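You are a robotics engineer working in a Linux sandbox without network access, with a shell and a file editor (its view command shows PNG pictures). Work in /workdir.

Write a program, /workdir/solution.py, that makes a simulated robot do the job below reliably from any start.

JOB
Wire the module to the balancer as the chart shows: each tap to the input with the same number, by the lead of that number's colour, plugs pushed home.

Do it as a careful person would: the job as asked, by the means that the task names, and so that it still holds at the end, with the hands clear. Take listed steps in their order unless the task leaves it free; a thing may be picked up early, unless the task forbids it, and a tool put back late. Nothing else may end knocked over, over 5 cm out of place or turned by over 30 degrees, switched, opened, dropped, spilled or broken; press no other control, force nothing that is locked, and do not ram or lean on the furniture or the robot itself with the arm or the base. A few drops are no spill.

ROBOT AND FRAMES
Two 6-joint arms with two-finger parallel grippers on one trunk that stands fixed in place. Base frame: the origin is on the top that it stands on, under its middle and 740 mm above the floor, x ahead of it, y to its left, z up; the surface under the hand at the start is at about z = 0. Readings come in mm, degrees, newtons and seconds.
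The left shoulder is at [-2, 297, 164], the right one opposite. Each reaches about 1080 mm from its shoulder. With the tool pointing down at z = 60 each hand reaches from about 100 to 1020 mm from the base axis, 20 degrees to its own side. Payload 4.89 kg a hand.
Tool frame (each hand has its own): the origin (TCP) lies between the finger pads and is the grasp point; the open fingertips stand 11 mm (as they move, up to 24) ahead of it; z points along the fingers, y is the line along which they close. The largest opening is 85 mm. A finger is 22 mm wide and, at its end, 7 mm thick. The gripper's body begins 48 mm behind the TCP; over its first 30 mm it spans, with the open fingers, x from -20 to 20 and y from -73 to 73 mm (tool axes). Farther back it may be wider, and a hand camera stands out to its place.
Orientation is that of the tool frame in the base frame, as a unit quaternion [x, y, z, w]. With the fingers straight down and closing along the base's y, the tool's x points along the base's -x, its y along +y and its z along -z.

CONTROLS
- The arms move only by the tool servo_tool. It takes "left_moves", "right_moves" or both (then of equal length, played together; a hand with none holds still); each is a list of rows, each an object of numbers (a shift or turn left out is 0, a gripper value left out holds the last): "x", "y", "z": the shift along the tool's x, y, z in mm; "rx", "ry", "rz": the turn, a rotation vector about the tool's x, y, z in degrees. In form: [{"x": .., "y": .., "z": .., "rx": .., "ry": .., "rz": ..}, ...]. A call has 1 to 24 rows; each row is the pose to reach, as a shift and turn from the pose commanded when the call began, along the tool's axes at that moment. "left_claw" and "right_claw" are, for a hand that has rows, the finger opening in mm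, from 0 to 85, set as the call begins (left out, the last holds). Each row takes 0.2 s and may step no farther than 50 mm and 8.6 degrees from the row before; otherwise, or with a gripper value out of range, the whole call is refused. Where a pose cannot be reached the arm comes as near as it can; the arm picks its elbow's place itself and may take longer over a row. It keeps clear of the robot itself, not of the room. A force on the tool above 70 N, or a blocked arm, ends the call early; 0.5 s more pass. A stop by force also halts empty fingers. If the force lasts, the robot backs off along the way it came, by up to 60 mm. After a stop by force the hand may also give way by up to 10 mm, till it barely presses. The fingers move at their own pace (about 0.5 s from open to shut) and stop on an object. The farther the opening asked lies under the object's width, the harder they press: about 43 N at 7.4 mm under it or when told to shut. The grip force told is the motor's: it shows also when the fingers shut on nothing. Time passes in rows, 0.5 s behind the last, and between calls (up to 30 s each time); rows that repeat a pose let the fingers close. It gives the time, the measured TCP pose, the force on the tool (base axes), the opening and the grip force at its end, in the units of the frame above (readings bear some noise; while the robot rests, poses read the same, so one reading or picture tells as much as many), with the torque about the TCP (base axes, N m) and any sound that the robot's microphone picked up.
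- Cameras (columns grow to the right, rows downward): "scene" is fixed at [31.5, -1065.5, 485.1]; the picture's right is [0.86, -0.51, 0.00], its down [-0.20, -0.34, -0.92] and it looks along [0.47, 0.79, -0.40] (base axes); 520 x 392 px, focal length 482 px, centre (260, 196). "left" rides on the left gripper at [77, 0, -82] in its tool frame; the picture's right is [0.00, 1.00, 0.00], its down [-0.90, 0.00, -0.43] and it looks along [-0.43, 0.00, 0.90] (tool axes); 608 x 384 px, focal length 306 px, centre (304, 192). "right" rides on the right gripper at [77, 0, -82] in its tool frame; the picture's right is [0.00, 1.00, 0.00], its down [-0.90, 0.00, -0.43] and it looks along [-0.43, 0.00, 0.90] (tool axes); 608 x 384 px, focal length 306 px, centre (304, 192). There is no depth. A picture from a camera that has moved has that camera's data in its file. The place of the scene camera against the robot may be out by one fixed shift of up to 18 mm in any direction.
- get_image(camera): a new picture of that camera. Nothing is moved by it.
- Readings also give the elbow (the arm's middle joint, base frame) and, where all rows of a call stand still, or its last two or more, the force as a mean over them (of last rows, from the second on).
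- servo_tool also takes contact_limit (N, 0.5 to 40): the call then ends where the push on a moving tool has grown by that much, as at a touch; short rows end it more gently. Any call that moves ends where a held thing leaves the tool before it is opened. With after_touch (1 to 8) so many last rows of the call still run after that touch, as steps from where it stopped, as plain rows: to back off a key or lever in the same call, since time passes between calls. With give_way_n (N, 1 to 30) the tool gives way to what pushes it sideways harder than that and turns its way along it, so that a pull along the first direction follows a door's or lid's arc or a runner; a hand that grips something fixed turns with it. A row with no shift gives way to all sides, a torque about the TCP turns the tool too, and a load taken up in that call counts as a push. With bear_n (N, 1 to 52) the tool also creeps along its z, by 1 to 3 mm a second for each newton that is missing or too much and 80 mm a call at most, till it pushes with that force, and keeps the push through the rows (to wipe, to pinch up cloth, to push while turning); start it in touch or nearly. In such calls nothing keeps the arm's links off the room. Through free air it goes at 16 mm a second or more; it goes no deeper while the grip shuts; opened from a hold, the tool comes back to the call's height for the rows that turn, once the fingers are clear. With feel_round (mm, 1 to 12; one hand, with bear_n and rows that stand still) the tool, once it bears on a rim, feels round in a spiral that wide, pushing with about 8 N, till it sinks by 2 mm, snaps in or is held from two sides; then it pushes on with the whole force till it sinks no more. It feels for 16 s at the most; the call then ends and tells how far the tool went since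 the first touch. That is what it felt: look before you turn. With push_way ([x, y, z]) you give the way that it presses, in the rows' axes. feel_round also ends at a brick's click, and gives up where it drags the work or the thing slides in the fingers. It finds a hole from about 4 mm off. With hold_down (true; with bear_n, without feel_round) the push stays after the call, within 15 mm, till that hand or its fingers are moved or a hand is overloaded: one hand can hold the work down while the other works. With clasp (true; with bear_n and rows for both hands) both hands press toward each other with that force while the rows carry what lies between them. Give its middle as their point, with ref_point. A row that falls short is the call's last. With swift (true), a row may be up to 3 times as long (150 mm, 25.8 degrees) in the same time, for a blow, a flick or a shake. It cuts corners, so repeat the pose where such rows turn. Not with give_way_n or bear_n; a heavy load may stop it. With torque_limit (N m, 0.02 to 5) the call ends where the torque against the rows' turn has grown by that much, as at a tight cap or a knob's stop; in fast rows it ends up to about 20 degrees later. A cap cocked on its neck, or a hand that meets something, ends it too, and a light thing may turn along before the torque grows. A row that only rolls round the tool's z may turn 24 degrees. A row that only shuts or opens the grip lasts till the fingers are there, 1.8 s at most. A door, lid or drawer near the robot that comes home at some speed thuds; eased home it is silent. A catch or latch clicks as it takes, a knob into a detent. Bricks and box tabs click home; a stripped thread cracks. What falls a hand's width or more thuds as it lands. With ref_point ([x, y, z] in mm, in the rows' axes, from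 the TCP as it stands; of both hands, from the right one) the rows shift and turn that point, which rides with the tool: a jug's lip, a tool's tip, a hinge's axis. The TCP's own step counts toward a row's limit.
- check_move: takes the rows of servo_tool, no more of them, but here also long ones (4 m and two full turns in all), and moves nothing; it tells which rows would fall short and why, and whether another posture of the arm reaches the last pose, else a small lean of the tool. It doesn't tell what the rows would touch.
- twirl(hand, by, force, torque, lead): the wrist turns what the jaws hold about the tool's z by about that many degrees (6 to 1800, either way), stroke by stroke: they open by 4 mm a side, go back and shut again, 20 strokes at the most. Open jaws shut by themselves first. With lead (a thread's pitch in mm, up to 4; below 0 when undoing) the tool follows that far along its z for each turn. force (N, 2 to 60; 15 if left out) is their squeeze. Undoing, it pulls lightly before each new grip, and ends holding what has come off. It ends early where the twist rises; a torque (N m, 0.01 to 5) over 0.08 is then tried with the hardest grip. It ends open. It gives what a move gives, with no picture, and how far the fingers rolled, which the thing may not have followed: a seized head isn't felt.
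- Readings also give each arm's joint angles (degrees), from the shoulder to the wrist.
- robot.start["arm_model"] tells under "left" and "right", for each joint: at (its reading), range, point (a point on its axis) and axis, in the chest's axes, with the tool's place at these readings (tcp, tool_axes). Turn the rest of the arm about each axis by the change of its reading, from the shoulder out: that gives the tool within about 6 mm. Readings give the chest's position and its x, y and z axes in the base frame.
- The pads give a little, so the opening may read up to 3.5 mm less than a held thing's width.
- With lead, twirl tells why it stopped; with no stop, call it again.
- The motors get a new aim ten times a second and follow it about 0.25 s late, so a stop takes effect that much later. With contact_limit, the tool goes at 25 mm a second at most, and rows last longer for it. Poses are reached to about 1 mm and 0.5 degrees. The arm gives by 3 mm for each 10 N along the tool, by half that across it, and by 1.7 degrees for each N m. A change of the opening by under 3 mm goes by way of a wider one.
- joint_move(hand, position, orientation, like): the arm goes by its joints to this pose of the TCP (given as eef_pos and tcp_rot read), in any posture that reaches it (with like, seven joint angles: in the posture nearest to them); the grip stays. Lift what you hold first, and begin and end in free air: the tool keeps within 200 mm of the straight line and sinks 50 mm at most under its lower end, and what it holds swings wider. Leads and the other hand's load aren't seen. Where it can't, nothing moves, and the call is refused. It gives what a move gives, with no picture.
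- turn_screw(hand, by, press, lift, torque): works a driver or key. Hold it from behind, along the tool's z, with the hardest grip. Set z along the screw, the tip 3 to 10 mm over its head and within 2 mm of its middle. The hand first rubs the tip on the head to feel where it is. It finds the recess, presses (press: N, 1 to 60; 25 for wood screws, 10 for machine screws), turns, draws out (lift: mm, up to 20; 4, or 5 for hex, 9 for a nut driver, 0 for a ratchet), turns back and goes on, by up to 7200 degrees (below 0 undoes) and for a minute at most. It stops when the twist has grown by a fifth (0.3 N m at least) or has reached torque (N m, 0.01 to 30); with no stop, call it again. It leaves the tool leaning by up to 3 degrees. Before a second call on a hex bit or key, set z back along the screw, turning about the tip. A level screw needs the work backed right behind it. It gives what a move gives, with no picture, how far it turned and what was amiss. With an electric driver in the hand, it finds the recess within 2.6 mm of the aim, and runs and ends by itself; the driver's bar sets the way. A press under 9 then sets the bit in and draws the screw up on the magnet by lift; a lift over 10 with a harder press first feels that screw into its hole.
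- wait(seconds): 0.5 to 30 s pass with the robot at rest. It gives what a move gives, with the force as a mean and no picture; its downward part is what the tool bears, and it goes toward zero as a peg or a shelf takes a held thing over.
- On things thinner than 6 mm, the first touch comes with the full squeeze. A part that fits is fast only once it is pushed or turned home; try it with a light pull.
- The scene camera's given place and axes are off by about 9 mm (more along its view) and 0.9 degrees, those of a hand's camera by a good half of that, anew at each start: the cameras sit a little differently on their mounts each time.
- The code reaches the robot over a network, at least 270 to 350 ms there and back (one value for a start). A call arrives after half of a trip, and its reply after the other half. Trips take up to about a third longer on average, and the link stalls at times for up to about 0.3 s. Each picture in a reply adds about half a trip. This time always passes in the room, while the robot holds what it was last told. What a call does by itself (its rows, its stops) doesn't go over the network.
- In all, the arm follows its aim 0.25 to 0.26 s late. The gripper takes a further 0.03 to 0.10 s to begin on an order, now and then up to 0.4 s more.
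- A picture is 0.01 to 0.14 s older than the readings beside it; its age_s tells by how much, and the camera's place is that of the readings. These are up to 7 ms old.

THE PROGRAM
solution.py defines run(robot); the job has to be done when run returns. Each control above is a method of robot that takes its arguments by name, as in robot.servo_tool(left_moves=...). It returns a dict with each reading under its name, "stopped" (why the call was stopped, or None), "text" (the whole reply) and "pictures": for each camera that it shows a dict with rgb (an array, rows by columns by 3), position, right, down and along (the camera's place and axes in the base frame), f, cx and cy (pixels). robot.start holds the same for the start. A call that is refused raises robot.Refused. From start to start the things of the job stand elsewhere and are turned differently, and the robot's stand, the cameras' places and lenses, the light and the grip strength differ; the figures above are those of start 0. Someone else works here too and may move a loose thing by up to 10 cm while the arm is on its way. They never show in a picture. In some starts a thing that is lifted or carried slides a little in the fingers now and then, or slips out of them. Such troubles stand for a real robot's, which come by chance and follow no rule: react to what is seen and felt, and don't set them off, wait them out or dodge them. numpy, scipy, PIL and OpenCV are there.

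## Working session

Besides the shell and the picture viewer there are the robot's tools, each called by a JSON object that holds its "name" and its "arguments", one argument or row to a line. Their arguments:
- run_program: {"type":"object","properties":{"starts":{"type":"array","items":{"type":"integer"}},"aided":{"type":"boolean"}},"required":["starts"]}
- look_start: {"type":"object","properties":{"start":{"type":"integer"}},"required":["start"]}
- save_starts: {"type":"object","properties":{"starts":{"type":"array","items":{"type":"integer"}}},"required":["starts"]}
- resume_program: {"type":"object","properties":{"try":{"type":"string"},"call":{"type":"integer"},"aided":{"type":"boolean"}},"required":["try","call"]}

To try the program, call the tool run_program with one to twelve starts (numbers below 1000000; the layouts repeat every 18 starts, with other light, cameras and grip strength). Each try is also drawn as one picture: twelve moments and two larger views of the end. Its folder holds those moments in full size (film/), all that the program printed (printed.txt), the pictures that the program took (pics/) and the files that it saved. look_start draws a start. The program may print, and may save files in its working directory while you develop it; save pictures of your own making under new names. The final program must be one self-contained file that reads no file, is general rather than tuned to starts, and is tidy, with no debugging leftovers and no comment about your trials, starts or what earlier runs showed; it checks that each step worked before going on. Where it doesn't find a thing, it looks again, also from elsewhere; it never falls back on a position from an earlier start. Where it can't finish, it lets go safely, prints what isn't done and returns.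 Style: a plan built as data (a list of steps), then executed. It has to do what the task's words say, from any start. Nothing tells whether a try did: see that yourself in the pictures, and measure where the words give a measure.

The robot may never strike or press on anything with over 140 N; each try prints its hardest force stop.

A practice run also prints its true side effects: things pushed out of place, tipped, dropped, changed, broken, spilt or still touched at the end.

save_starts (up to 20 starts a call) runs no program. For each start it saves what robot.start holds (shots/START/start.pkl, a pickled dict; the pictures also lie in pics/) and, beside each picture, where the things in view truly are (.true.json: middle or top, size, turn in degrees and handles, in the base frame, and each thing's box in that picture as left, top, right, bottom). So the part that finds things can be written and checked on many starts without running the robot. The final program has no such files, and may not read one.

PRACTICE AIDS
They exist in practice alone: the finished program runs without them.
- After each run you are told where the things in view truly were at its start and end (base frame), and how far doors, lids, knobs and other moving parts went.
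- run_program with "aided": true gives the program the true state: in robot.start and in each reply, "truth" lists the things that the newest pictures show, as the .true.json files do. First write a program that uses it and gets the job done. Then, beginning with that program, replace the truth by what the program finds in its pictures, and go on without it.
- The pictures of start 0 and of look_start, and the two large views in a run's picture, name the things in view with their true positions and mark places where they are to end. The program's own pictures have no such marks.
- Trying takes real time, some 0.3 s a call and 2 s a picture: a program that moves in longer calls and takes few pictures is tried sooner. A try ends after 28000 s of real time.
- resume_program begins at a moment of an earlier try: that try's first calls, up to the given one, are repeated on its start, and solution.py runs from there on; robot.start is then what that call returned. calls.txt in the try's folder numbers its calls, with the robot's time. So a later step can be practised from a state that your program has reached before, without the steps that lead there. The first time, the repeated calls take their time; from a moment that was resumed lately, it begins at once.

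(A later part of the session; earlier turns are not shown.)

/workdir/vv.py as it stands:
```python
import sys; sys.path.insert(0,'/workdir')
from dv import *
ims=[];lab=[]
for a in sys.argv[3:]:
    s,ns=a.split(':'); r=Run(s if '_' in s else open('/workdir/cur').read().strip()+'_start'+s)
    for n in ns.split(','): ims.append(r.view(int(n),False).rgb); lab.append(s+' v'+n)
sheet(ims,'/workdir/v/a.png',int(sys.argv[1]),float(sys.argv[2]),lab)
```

```bash
cd /workdir; for s in 6 7 10 11 15 17; do echo "== $s"; grep -E "pushed|insert |press |brush" runs/033_start$s/log.txt | grep -v TROUBLE | sed -e 's/Socket(box=//; s/number=//' | cut -c1-110 | awk '{printf "%s | ", $0} END {print ""}' | sed -e "s/'//g; s/ snap / s/g; s/ winding / w/g; s/ boot / b/g; s/ view / v/g; s/#[0-9]*//g; s/ F [-0-9.]*//g; s/balancer, /b/g; s/module, /m/g" ; done
```

```text
== 6
67 insert b3) | 105   pushed 0.5 s1 b0 w-106 v | 188 insert m3) | 229   pushed 0.14 s1 b149 w-37 v | 335 insert b2) | 375   pushed -0.1 s1 b11 w-109 v | 576 insert m1) | 614   pushed 0.0 s1 b-175 w71 v | 721 insert b1) | 763   pushed -0.0 s1 b0 w-6 v | 799 insert b0) | 836   pushed 0.51 s1 b11 w-98 v | 1202 insert m0) | 1239   pushed -0.1 s1 b-30 w142 v | 1275 insert b4) | 1314   pushed -0.3 s1 b0 w107 v | 1374 insert m4) | 1411   pushed 0.3 s1 b-175 w-1 v | 1478 insert b5) | 1520   pushed 0.41 s1 b0 w33 v | 1586 insert m5) | 1623   pushed 0.4 s1 b-175 w-2 v | 1729 insert b6) | 1774   pushed 0.41 s1 b0 w10 v | 1917 insert m6) | 1957   pushed -0.0 s1 b-175 w-1 v | 1993 insert m7) | 2032   pushed -0.2 s1 b-175 w-93 v | 2066 insert b7) | 2104   pushed 0.4 s1 b0 w-5 v | 2172 insert b2) | 2222   pushed 0.3 s1 b0 w-99 v | 2330 insert m2) | 2365   pushed 0.2 s1 b-175 w-1 v | 2384 press b0) -0.35  | 2391 press b1) -0.25  | 2399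 press b2) -0.35  | 2406 press b3) -0.35  | 2415 press b4) -0.25  | 2422 press b5) -0.35  | 2430 press b6) 2.45 HIGH | 2439 press b7) -0.15  | 2448 press m0) -0.25  | 2455 press m1) -0.15  | 2462 press m2) -0.25  | 2472 press m3) -0.35  | 2480 press m4) -0.15  | 2488 press m5) -0.35  | 2496 press m6) -0.35  | 2504 press m7) -0.35  | 2542 insert b6) | 2561   pushed -0.1 s1 b0 w-6 v | 2578 press b5) -0.15  | 2585 press b6) -0.35  | 2592 press b7) -0.15  | 2603 press m5) -0.45  | 2611 press m6) -0.25  | 2618 press m7) -0.35  | 
== 7
137 insert b3) | 177   pushed 0.2 s1 b12 w-104 v | 283 insert m3) | 316   pushed 0.3 s1 b-179 w0 v | 440 insert b2) | 488   pushed -0.1 s1 b60 w-98 v | 568 insert m2) | 610   pushed 0.09 s1 b179 w0 v | 649 insert b1) | 694   pushed 4.29 s1 b0 w-102 v72 | 725   pushed -0.1 s1 b-168 w89 v | 785 insert m1) | 820   pushed -0.0 s1 b-179 w0 v | 860 insert b0) | 894   pushed 2.11 s1 b12 w-106 v91 | 923   pushed 3.3 s0 b-167 w73 v94 | 923 brush | 946   pushed 2.91 s1 b-167 w73 v95 | 973   pushed 2.5 s1 b90 w-28 v98 | 973 brush | 998   pushed 2.6 s1 b90 w-28 v99 | 1029   pushed 2.88 s0 b12 w-106 v102 | 1029 brush | 1049   pushed 3.06 s0 b12 w-105 v103 | 1086   pushed 3.4 s1 b-167 w73 v106 | 1086 brush | 1107   pushed 3.2 s0 b-167 w73 v107 | 1179 insert m0) | 1222   pushed 0.38 s1 b179 w-1 v | 1264 insert m4) | 1304   pushed -0.1 s1 b179 w-93 v | 1341 insert b4) | 1380   pushed -0.2 s1 b0 w0 v | 1495 insert b5) | 1539   pushed 6.0 s1 b0 w38 v145 | 1640 insert m5) | 1678   pushed 0.1 s1 b-179 w2 v | 1712 insert b5) | 1734   pushed 1.42 s1 b0 w0 v167 | 1772   pushed 0.36 s1 b-89 w-90 v | 1907 insert b6) | 1946   pushed 1.29 s1 b0 w94 v179 | 1977   pushed 0.8 s1 b-119 w-24 v | 2092 insert m6) | 2128   pushed 0.2 s1 b179 w0 v | 2165 insert m7) | 2201   pushed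 0.21 s1 b179 w-105 v | 2323 insert b7) | 2356   pushed 1.11 s1 b0 w0 v222 | 2386   pushed 0.59 s1 b-89 w-89 v | 2411 press b0) 1.97 HIGH | 2419 press b1) -0.13  | 2428 press b2) -0.13  | 2437 press b3) -0.33  | 2448 press b4) 0.53  | 2456 press b5) 2.93 HIGH | 2463 press b6) 0.33  | 2470 press b7) 0.13  | 2481 press m0) -0.13  | 2488 press m1) -0.23  | 2496 press m2) 2.37 HIGH | 2507 press m3) -0.43  | 2522 press m4) 0.33  | 2530 press m5) 0.03  | 2538 press m6) 0.63  | 2546 press m7) 0.23  | 2782 insert b0) | 2807   pushed 1.79 s1 b0 w0 v280 | 2840   pushed 3.02 s0 b90 w89 v283 | 2840 brush | 2863   pushed 3.05 s1 b90 w89 v284 | 2910   pushed 2.22 s1 b-144 w-145 v287 | 2910 brush | 2932   pushed 2.19 s1 b-144 w-145 v288 | 2964   pushed 2.01 s1 b0 w0 v291 | 2964 brush | 2984   pushed 3.28 s0 b0 w0 v292 | 
== 10
72 insert b3) | 115   pushed 0.22 s1 b0 w-104 v | 185 insert m3) | 214   pushed 0.2 s1 b167 w-10 v | 292 insert b2) | 321   pushed 0.01 s1 b35 w-112 v | 392 insert m2) | 430   pushed -0.1 s1 b167 w-10 v | 471 insert b1) | 511   pushed 0.4 s1 b12 w-96 v | 651 insert m1) | 696   pushed 0.4 s1 b167 w-11 v | 746 insert b0) | 784   pushed 0.31 s1 b12 w-97 v | 973 insert m0) | 1008   pushed 0.1 s1 b167 w-10 v | 1044 insert b4) | 1084   pushed 0.91 s1 b0 w105 v | 1205 insert m4) | 1241   pushed 0.1 s1 b167 w-12 v | 1330 insert b5) | 1365   pushed 0.6 s1 b0 w45 v | 1487 insert m5) | 1531   pushed 0.21 s1 b167 w-11 v | 1686 insert b6) | 1728   pushed 0.4 s1 b0 w100 v | 1888 insert m6) | 1925   pushed 0.27 s1 b167 w-11 v | 2039 insert m7) | 2084   pushed 2.68 s0 b179 w-108 v205 | 2127   pushed 3.38 s0 b-102 w-31 v208 | 2127 brush | 2155   pushed 4.29 s0 b-102 w-31 v209 | 2187   pushed 3.7 s0 b179 w-108 v212 | 2187 brush | 2210   pushed 3.09 s1 b179 w-108 v213 | 2248   pushed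 2.76 s0 b-102 w-30 v216 | 2248 brush | 2277   pushed 3.24 s1 b-102 w-30 v217 | 2315   pushed 3.01 s0 b22 w-266 v220 | 2315 brush | 2343   pushed 2.3 s0 b22 w-266 v221 | 2379 insert b7) | 2424   pushed 3.5 s0 b0 w0 v230 | 2466   pushed 3.1 s1 b-89 w-89 v233 | 2466 brush | 2488   pushed 3.2 s1 b-89 w-89 v234 | 2531   pushed 4.0 s0 b145 w145 v237 | 2531 brush | 2564   pushed 3.31 s0 b145 w145 v238 | 2599   pushed 2.89 s0 b0 w0 v241 | 2599 brush | 2616   pushed 3.09 s0 b0 w0 v242 | 2655   pushed 3.39 s0 b-89 w-89 v245 | 2655 brush | 2678   pushed 3.58 s1 b-89 w-89 v246 | 2693 press b0) 0.25  | 2702 press b1) 0.15  | 2712 press b2) -0.05  | 2720 press b3) 0.05  | 2728 press b4) -0.15  | 2736 press b5) -0.05  | 2744 press b6) -0.05  | 2751 press b7) 2.55 HIGH | 2763 press m0) 0.25  | 2772 press m1) 0.15  | 2786 press m2) -0.05  | 2795 press m3) -0.05  | 2802 press m4) -0.15  | 2810 press m5) -0.05  | 2819 press m6) -0.15  | 2827 press m7) 2.45 HIGH | 2867 insert b7) | 2907   pushed 3.55 s0 b0 w0 v256 | 2957   pushed 2.88 s1 b-89 w-90 v259 | 2957 brush | 2983   pushed 3.09 s1 b-89 w-90 v260 | 
== 11
76 insert m3) | 116   pushed -0.19 s1 b119 w45 v | 172 insert b3) | 212   pushed -0.1 s1 b0 w-6 v | 276 insert b2) | 306   pushed 0.3 s1 b0 w-45 v | 375 insert m2) | 408   pushed 1.6 s1 b179 w-5 v48 | 454   pushed 2.27 s1 b89 w-95 v51 | 454 brush | 480   pushed 1.86 s1 b89 w-95 v52 | 504   pushed 1.6 s1 b11 w-173 v55 | 504 brush | 524   pushed 1.4 s1 b11 w-174 v56 | 554   pushed 1.48 s1 b179 w-6 v59 | 554 brush | 574   pushed 1.49 s1 b179 w-6 v60 | 613   pushed 1.6 s1 b89 w-96 v63 | 613 brush | 634   pushed 1.7 s1 b89 w-96 v64 | 704 insert m1) | 743   pushed 3.4 s0 b167 w99 v74 | 773   pushed 3.7 s1 b167 w99 v77 | 773 brush | 795   pushed 3.7 s0 b167 w99 v78 | 824   pushed 3.29 s0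 b-35 w255 v81 | 824 brush | 841   pushed 3.19 s0 b-35 w255 v82 | 868   pushed 4.12 s0 b34 w325 v85 | 868 brush | 891   pushed 3.21 s0 b34 w325 v86 | 925   pushed 3.31 s0 b167 w98 v89 | 925 brush | 950   pushed 3.83 s0 b167 w98 v90 | 1009 insert b1) | 1045   pushed -0.1 s1 b0 w-5 v | 1088 insert m0) | 1126   pushed 0.4 s1 b179 w35 v | 1269 insert b0) | 1303   pushed 3.0 s0 b0 w-5 v129 | 1340   pushed 0.19 s1 b-144 w-150 v | 1374 insert b4) | 1413   pushed 0.29 s1 b0 w104 v | 1525 insert m4) | 1574   pushed 17.73 s0 b179 w-7 v153 | 
== 15
65 insert b3) | 102   pushed 0.0 s1 b12 w-98 v | 574 insert b1) | 607   pushed 0.3 s1 b-167 w88 v | 687 insert m1) | 726   pushed 0.5 s1 b177 w-8 v | 906 insert b0) | 936   pushed 3.18 s1 b0 w-51 v106 | 977   pushed 3.2 s0 b90 w37 v109 | 977 brush | 998   pushed 3.0 s0 b90 w37 v110 | 1030   pushed 3.5 s1 b0 w-52 v113 | 1030 brush | 1050   pushed 2.6 s1 b0 w-52 v114 | 1080   pushed 2.69 s0 b-144 w-197 v117 | 1080 brush | 1098   pushed 2.6 s1 b-144 w-197 v118 | 1137   pushed 4.1 s0 b90 w37 v121 | 1137 brush | 1161   pushed 2.5 s1 b90 w37 v122 | 1244 insert m0) | 1282   pushed 0.39 s1 b177 w-9 v | 1321 insert b4) | 1362   pushed -0.0 s1 b-12 w102 v | 1483 insert m4) | 1519   pushed 0.5 s1 b177 w-8 v | 1599 insert b5) | 1633   pushed 0.4 s1 b0 w49 v | 1691 insert m5) | 1734   pushed 0.2 s1 b177 w-9 v | 1773 insert b6) | 1818   pushed 0.1 s1 b0 w100 v | 1998 insert m6) | 2028   pushed 0.4 s1 b177 w-9 v | 2075 insert b7) | 2114   pushed 0.33 s1 b0 w103 v | 2745 insert m7) | 2778   pushed 3.0 s1 b177 w-8 v284 | 2807   pushed 0.2 s1 b-92 w81 v | 2890 insert m3) | 2918   pushed 0.4 s1 b177 w-7 v | 
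== 17
75 insert m3) | 110   pushed 0.3 s1 b126 w61 v | 164 insert b3) | 203   pushed 0.01 s1 b0 w7 v | 265 insert m2) | 303   pushed 1.19 s1 b-173 w87 v39 | 329   pushed 1.3 s1 b-173 w87 v42 | 329 brush | 348   pushed 1.4 s1 b-173 w87 v43 | 385   pushed 0.59 s1 b-28 w232 v | 444 insert b2) | 482   pushed 0.1 s1 b0 w7 v | 636 insert b1) | 672   pushed 0.5 s1 b0 w-89 v | 781 insert m1) | 817   pushed 0.2 s1 b-173 w15 v | 871 insert m0) | 907   pushed 0.3 s1 b126 w62 v | 966 insert b0) | 997   pushed 3.1 s1 b0 w9 v108 | 1031   pushed 2.6 s1 b90 w99 v111 | 1031 brush | 1052   pushed 2.6 s1 b90 w99 v112 | 1085   pushed 3.01 s1 b168 w176 v115 | 1085 brush | 1102   pushed 0.2 s1 b168 w176 v | 1146 insert m4) | 1189   pushed -0.1 s1 b-161 w-109 v | 1250 insert b4) | 1300   pushed 0.22 s1 b0 w7 v | 
```

```bash
cd /workdir; python3 vv.py 3 0.85 7:91,94,95,145,280,283 10:205,208,209
```

```text
(no output)
```

View /workdir/v/a.png

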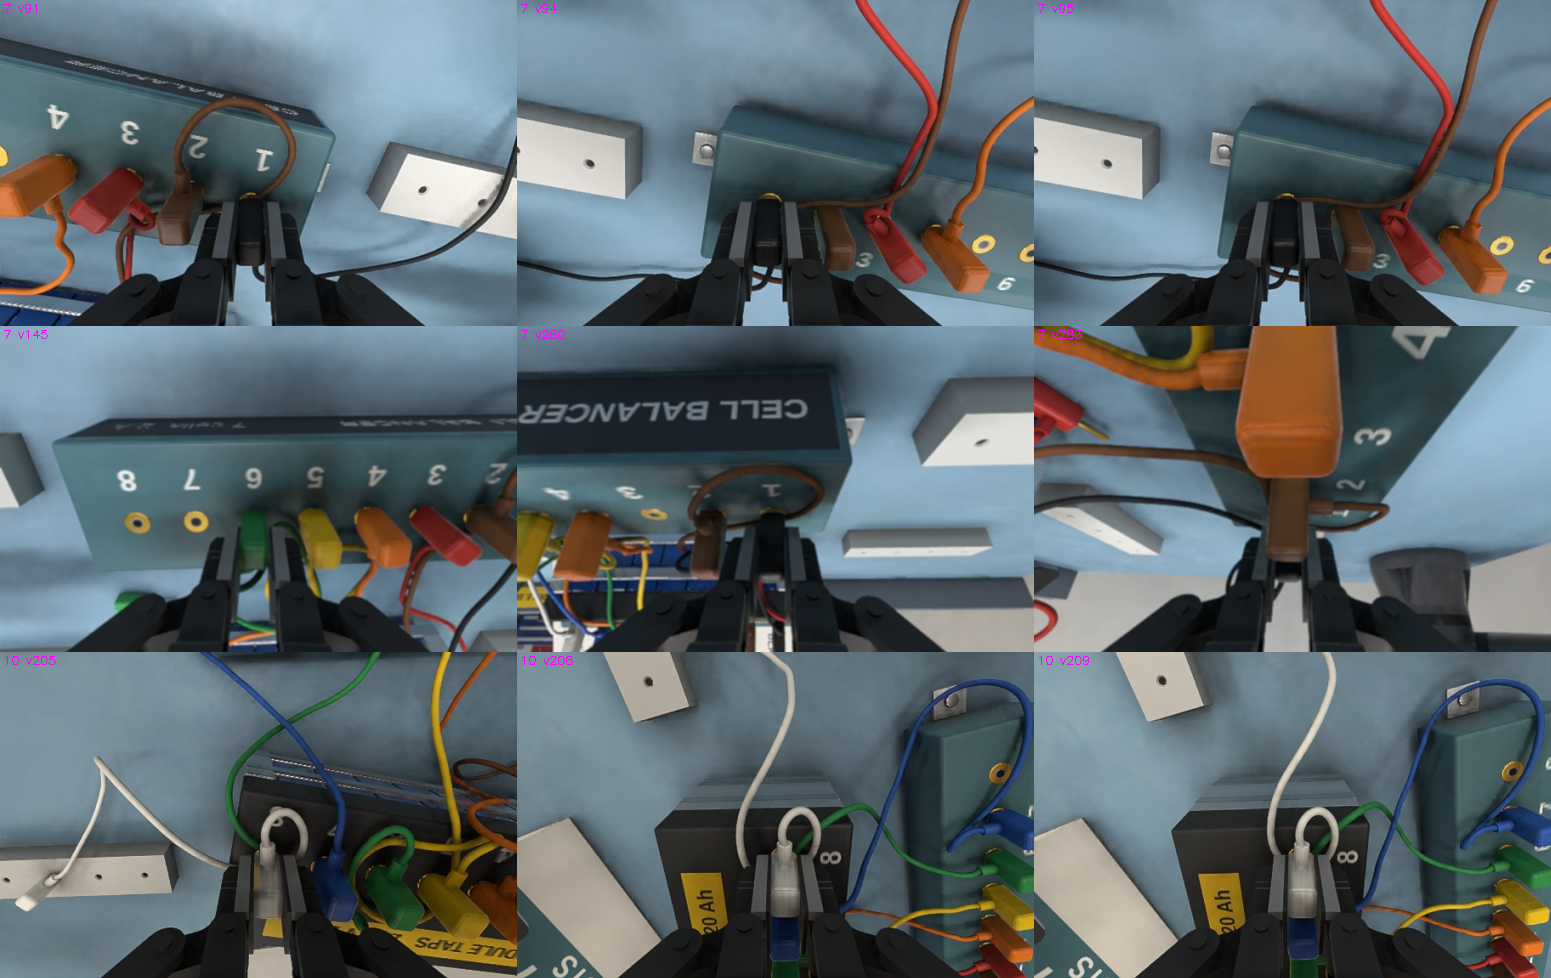

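```bash
cd /workdir; python3 vv.py 3 0.85 10:228,229,230 11:46,47,48,72,73,74
```

```text
(no output)
```

View /workdir/v/a.png

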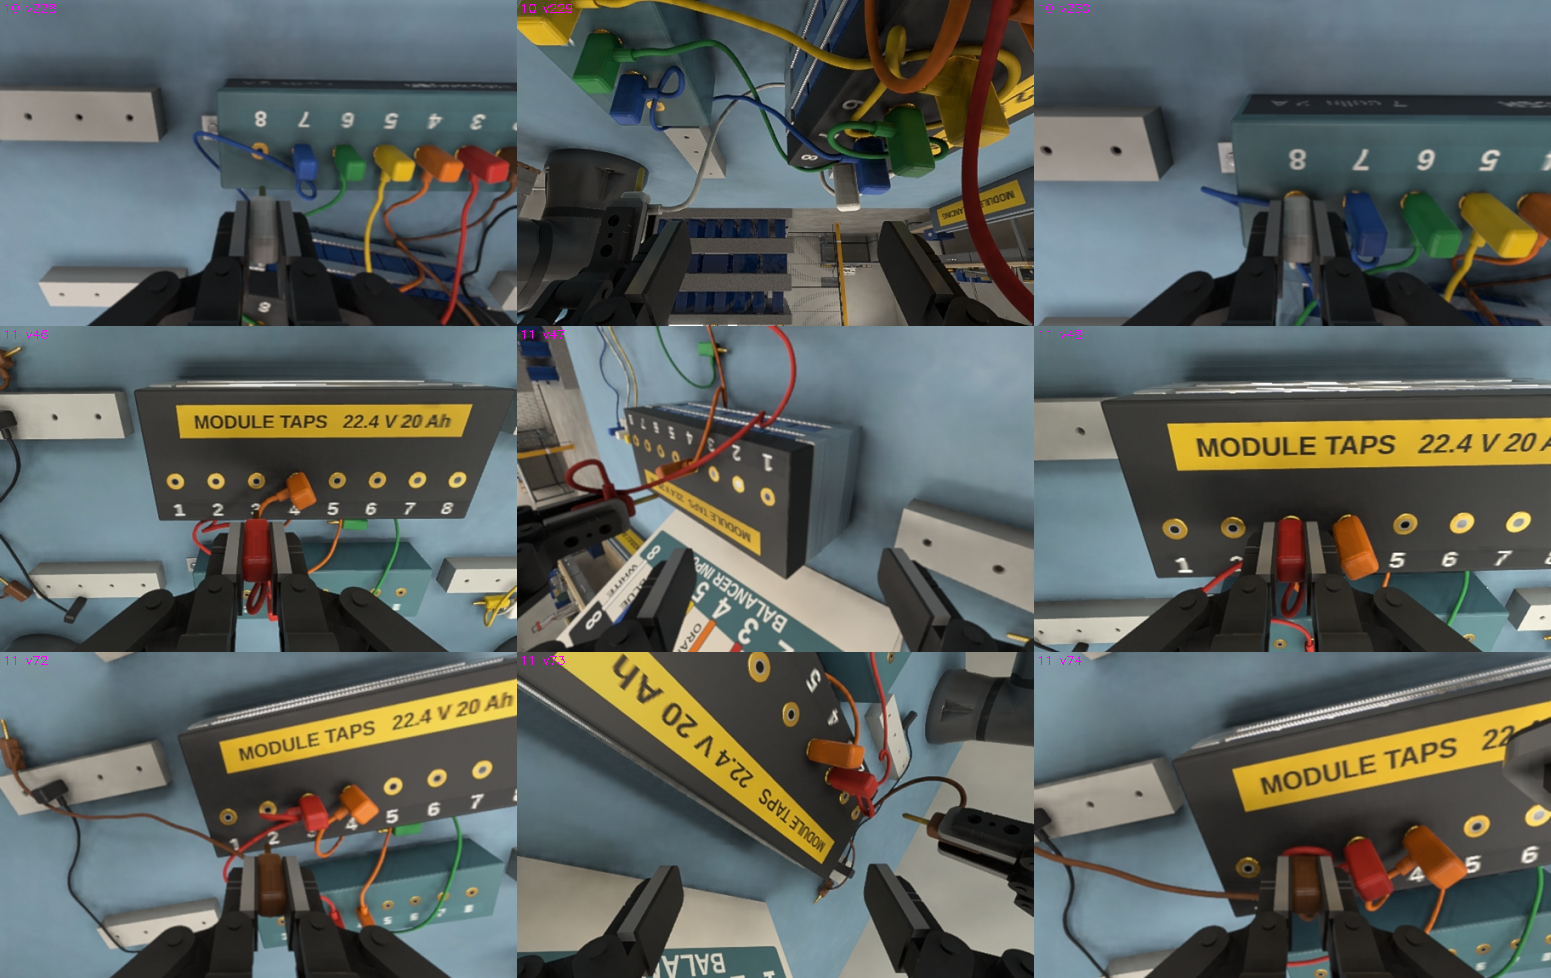

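```bash
cd /workdir; python3 lg.py 033_start10 1531 1930 | grep -v "^[0-9]*#[0-9]* \. " | cut -c1-170; python3 lg.py 033_start11 212 410 | grep -v "^[0-9]*#[0-9]* \. " | cut -c1-170; grep -n "def heading" -A8 src/p1_body.py; grep -n "def wrist_yaw" -A8 src/p1_body.py; grep -n "RANGE\|LIMITS" src/p1_body.py
```

```text
1531#742 pushed 0.21 snap 1 F 1.3 boot 167 winding -11 view 
1534#744 locate ===== blue [module, balancer] stuck None pinched False 
1541#749 study [203 -432 7.] 
1552#756 fit blue [154, 155, 156] [199 -432 6.] q 0.93 lead 0.07 pin z 0.02 boot z -0.05 root 26 
1552#756 connect 
1552#756 seize lead left merit -8.57 open 19 slant 0.0 wound -9 66  
1572#767 shut left lead 0.3 
1575#769 !! seize : the fingers shut to 0.3 mm 
1575#769 PRINT wire lead 7: the fingers shut to 0.3 mm 
1575#769 locate ===== blue [module, balancer] stuck None pinched False 
1585#774 study [531 -394 7.] 
1593#780 fit blue [159, 160, 161] [534 -396 10] q 0.89 lead 0.09 pin z -0.27 boot z -0.08 root 27 
1593#780 connect 
1593#780 seize body right merit -6.63 open 25 slant 4.71 wound -4 -103  
1604#786 lift 
1606#787 put_down [403 -278 3.] 
1625#791 locate ===== blue [module, balancer] stuck None pinched False 
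1631#795 study [403 -278 7.] 
1644#802 fit blue [164, 165, 166] [418 -277 6.1] q 0.87 lead 0.09 pin z 0.01 boot z -0.0 root 59 
1644#802 connect 
1644#802 seize pin right merit 2.59 open 17 slant 0.0 wound -50 0  
1656#808 lift 
1659#809 hand_over 
1666#810 receive [370 -291 141] 
1675#815 held blue pin [167, 168] q 0.8 tip [-0.4 0.4 0.6] deg 5.3 
1686#822 insert balancer, 6) 
1710#829 held blue top [169, 170] q 0.49 tip [-0.9 0.5 -0.4] deg 1.56 
1720#833 gauge True 1.34 
1728#837 pushed 0.4 snap 1 F 1.8 boot 0 winding 100 view 
1730#839 locate ===== blue [module] stuck None pinched False 
1739#844 study [320 -366 7.] 
1748#850 fit blue [173, 174, 175] [324 -370 7.1] q 0.83 lead 0.06 pin z 0.02 boot z 0.31 root 42 
1748#850 connect 
1748#850 seize lead left merit -9.97 open 19 slant 28 wound -16 -4 anchor [275 -127 71] 
1764#856 lift 
1766#857 put_down [335 -290 3.] 
1783#861 locate ===== blue [module] stuck None pinched False 
1792#866 study [335 -290 7.] 
1801#872 fit blue [178, 179, 180] [363 -273 5.9] q 0.89 lead 0.08 pin z 0.01 boot z 0.03 root 71 
1801#872 connect 
1801#872 seize lead right merit -6.08 open 19 slant 0.0 wound 49 -69 anchor [275 -127 71] 
1812#878 lift 
1814#879 put_down [379 -334 3.] 
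1830#883 locate ===== blue [module] stuck None pinched False 
1835#887 study [379 -334 7.] 
1845#894 fit blue [183, 184, 185] [392 -321 6.5] q 0.89 lead 0.1 pin z -0.01 boot z -0.01 root 85 
1845#894 connect 
1845#894 seize pin right merit 3.19 open 17 slant 0.0 wound 38 -24 anchor [275 -127 71] 
1860#902 lift 
1863#903 hand_over 
1869#904 receive [371 -289 140] 
1876#909 held blue pin [186, 187] q 0.79 tip [0. 0.3 -0.4] deg 1.61 
1888#917 insert module, 6) 
1905#922 held blue top [188, 189] q 0.58 tip [-0.5 0.2 2.1] deg 3.62 
1912#925 gauge True -0.49 
1925#931 pushed 0.27 snap 1 F 0.1 boot 167 winding -11 view 
1928#933 locate ===== white [module, balancer] stuck None pinched False 
212#104 pushed -0.1 snap 1 F 2.0 boot 0 winding -6 view 
215#106 locate ===== red [module, balancer] stuck None pinched False 
220#110 study [326 186 7.] 
232#117 fit red [32, 33, 34] [328 192 6.3] q 0.89 lead 0.1 pin z 0.01 boot z 0.17 root 59 te [-0.9 -0.6 0.6] 
232#117 connect 
232#117 seize pin left merit 1.89 open 17 slant 0.0 wound -26 32  
247#124 lift 
249#125 hand_over 
261#126 receive [296 239 140] 
266#130 held red pin [35, 36] q 0.83 tip [0. 0.9 -1.] deg 8.11 te [0.1 0.2 -0.2] 
276#136 insert balancer, 2) 
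293#141 held red top [37, 38] q 0.16 tip [-0.3 0.8 0.3] deg 1.61 te [0.7 -1.2 0.1] 
300#144 gauge True 0.3 
306#148 pushed 0.3 snap 1 F 2.1 boot 0 winding -45 view 
309#150 locate ===== red [module] stuck None pinched False 
313#154 study [331 121 7.] 
327#161 fit red [41, 42, 43] [326 119 5.7] q 0.93 lead 0.15 pin z 0.01 boot z -0.01 root 75 te [0.7 -0.3 1.2] 
327#161 connect 
327#161 seize pin left merit 2.98 open 17 slant 0.0 wound -66 -61 anchor [275 46 71] 
341#168 lift 
343#169 hand_over 
360#170 receive [371 239 141] 
365#174 held red pin [44, 45] q 0.81 tip [-0.5 1. -0.8] deg 4.59 te [-0.4 0.3 -0.4] 
375#180 insert module, 2) 
394#185 held red top [46, 47] q 0.45 tip [0.5 -0.4 -0.1] deg 1.03 te [0.3 -0.3 -1.3] 
401#188 gauge True 0.99 
408#193 pushed 1.6 snap 1 F 4.8 boot 179 winding -5 view 48 
102:def heading(T):
103-    """The bearing of the x axis once the pose is swung, the shortest way, till its z points down."""
104-    return np.degrees(np.arctan2(T[..., 1, 0] + T[..., 0, 1], T[..., 0, 0] - T[..., 1, 1]))
105-
106-
107-class Box:
108-    """A solid box: the pose of its middle, its size, and the paints that parts of it could be taken for."""
109-
110-    def __init__(self, T, size, paints=()):
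189:def wrist_yaw(hand, poses):
190-    """How far the joints turn the tool about the vertical, whole turns included."""
191-    joints = solve_arm(hand, poses)[0]
192-    return SIDE[hand] * (joints[:, 5] - joints[:, 0])
193-
194-
195-def fingertip(opening):
196-    """How far the fingertips stand ahead of the TCP."""
197-    return 23.8 - 57.0 + np.sqrt(57.0 ** 2 - max(opening / 2 - 5, 0) ** 2)
```

```bash
cd /workdir; python3 vv.py 4 0.66 10:164,169,171,173,178,183,186,188 11:30,37,39,41,44,45,46,47
```

```text
(no output)
```

View /workdir/v/a.png

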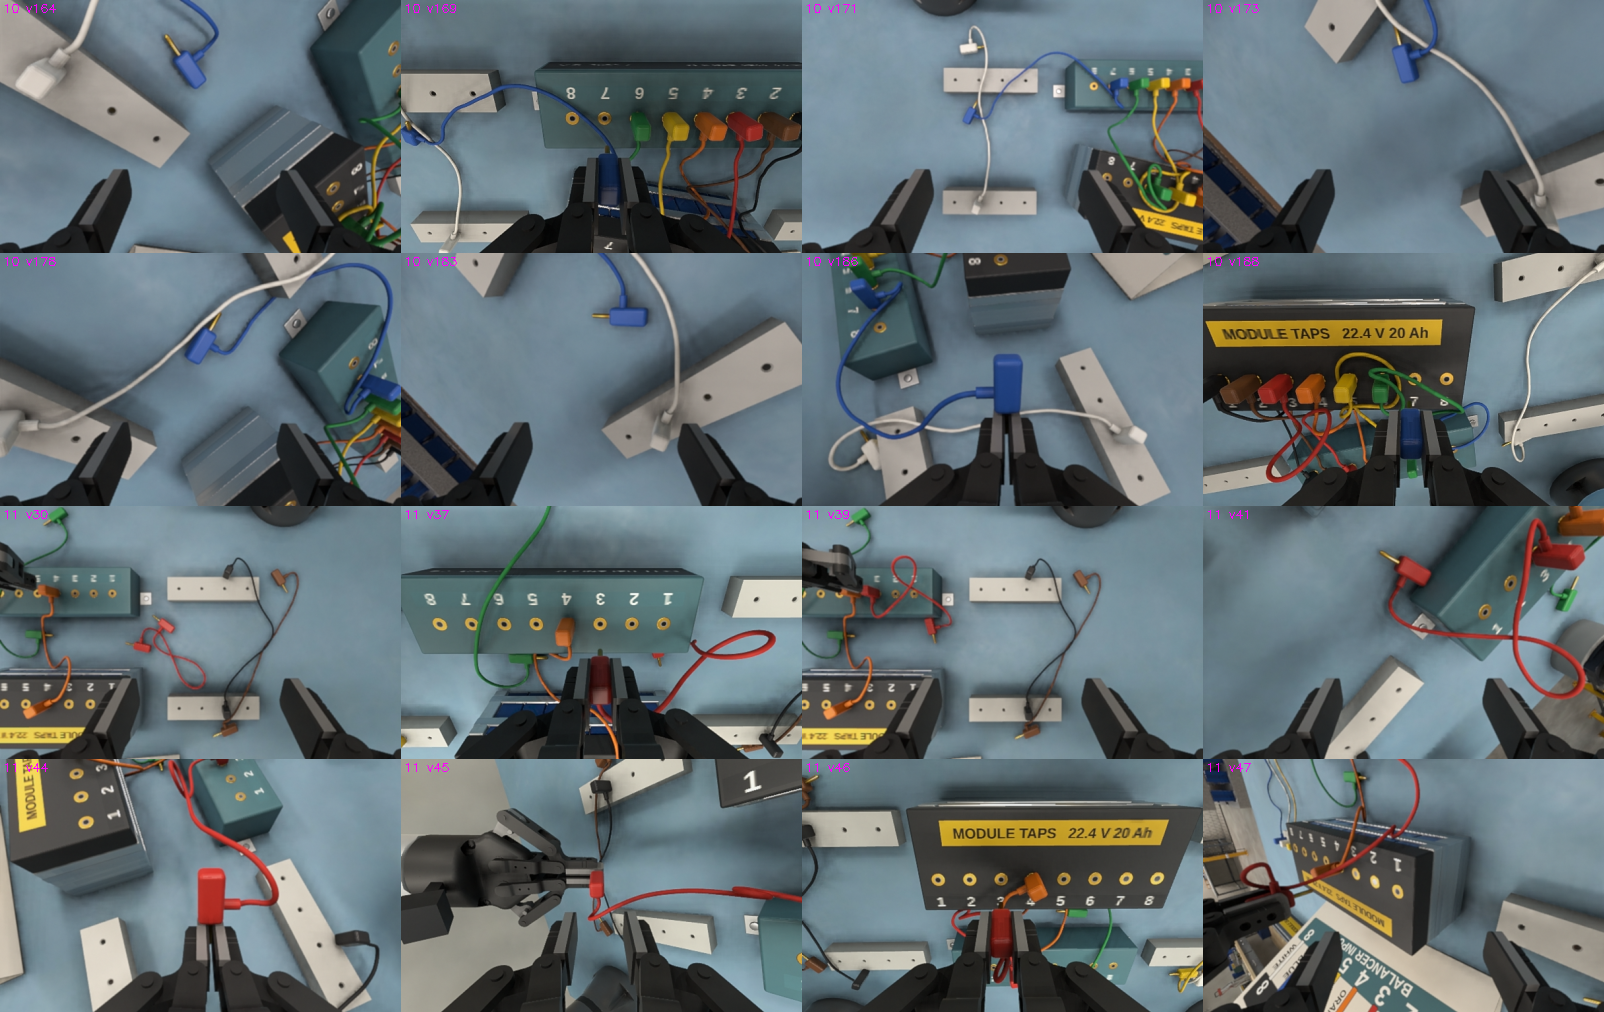

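```bash
cd /workdir; python3 vv.py 4 0.66 11:127,128,129 17:37,38,39 15:104,105,106,282,283 17:106,107 7:143,144,177
```

```text
(no output)
```

View /workdir/v/a.png

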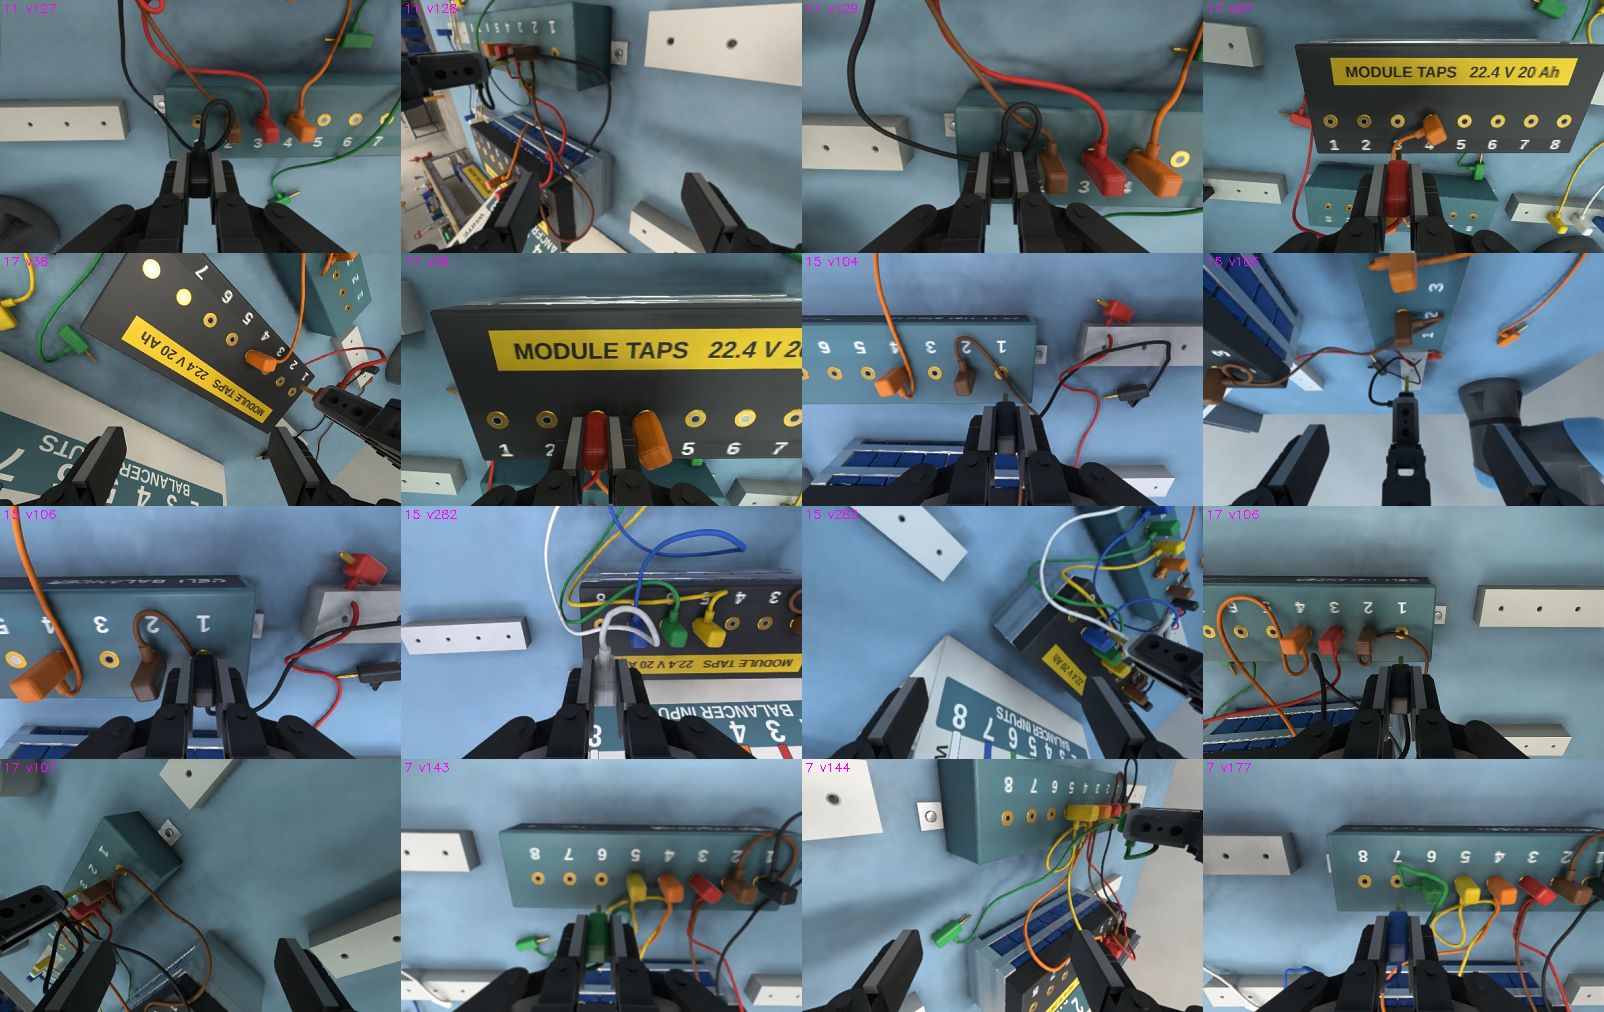

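```bash
cd /workdir; ls runs/033_start10 | grep -v view | head -20; ls runs/033_start10/film | head -30; python3 vv.py 3 0.9 10:168,170,187,189 6:24,25
```

```text
bench.pkl
calls.txt
film
film.png
fits.pkl
log.txt
noway.pkl
pics
printed.txt
reach.pkl
solution.py
00_0s.png
01_47s.png
02_148s.png
03_268s.png
04_419s.png
05_645s.png
06_998s.png
07_1243s.png
08_1537s.png
09_1900s.png
10_2596s.png
11_3004s.png
```

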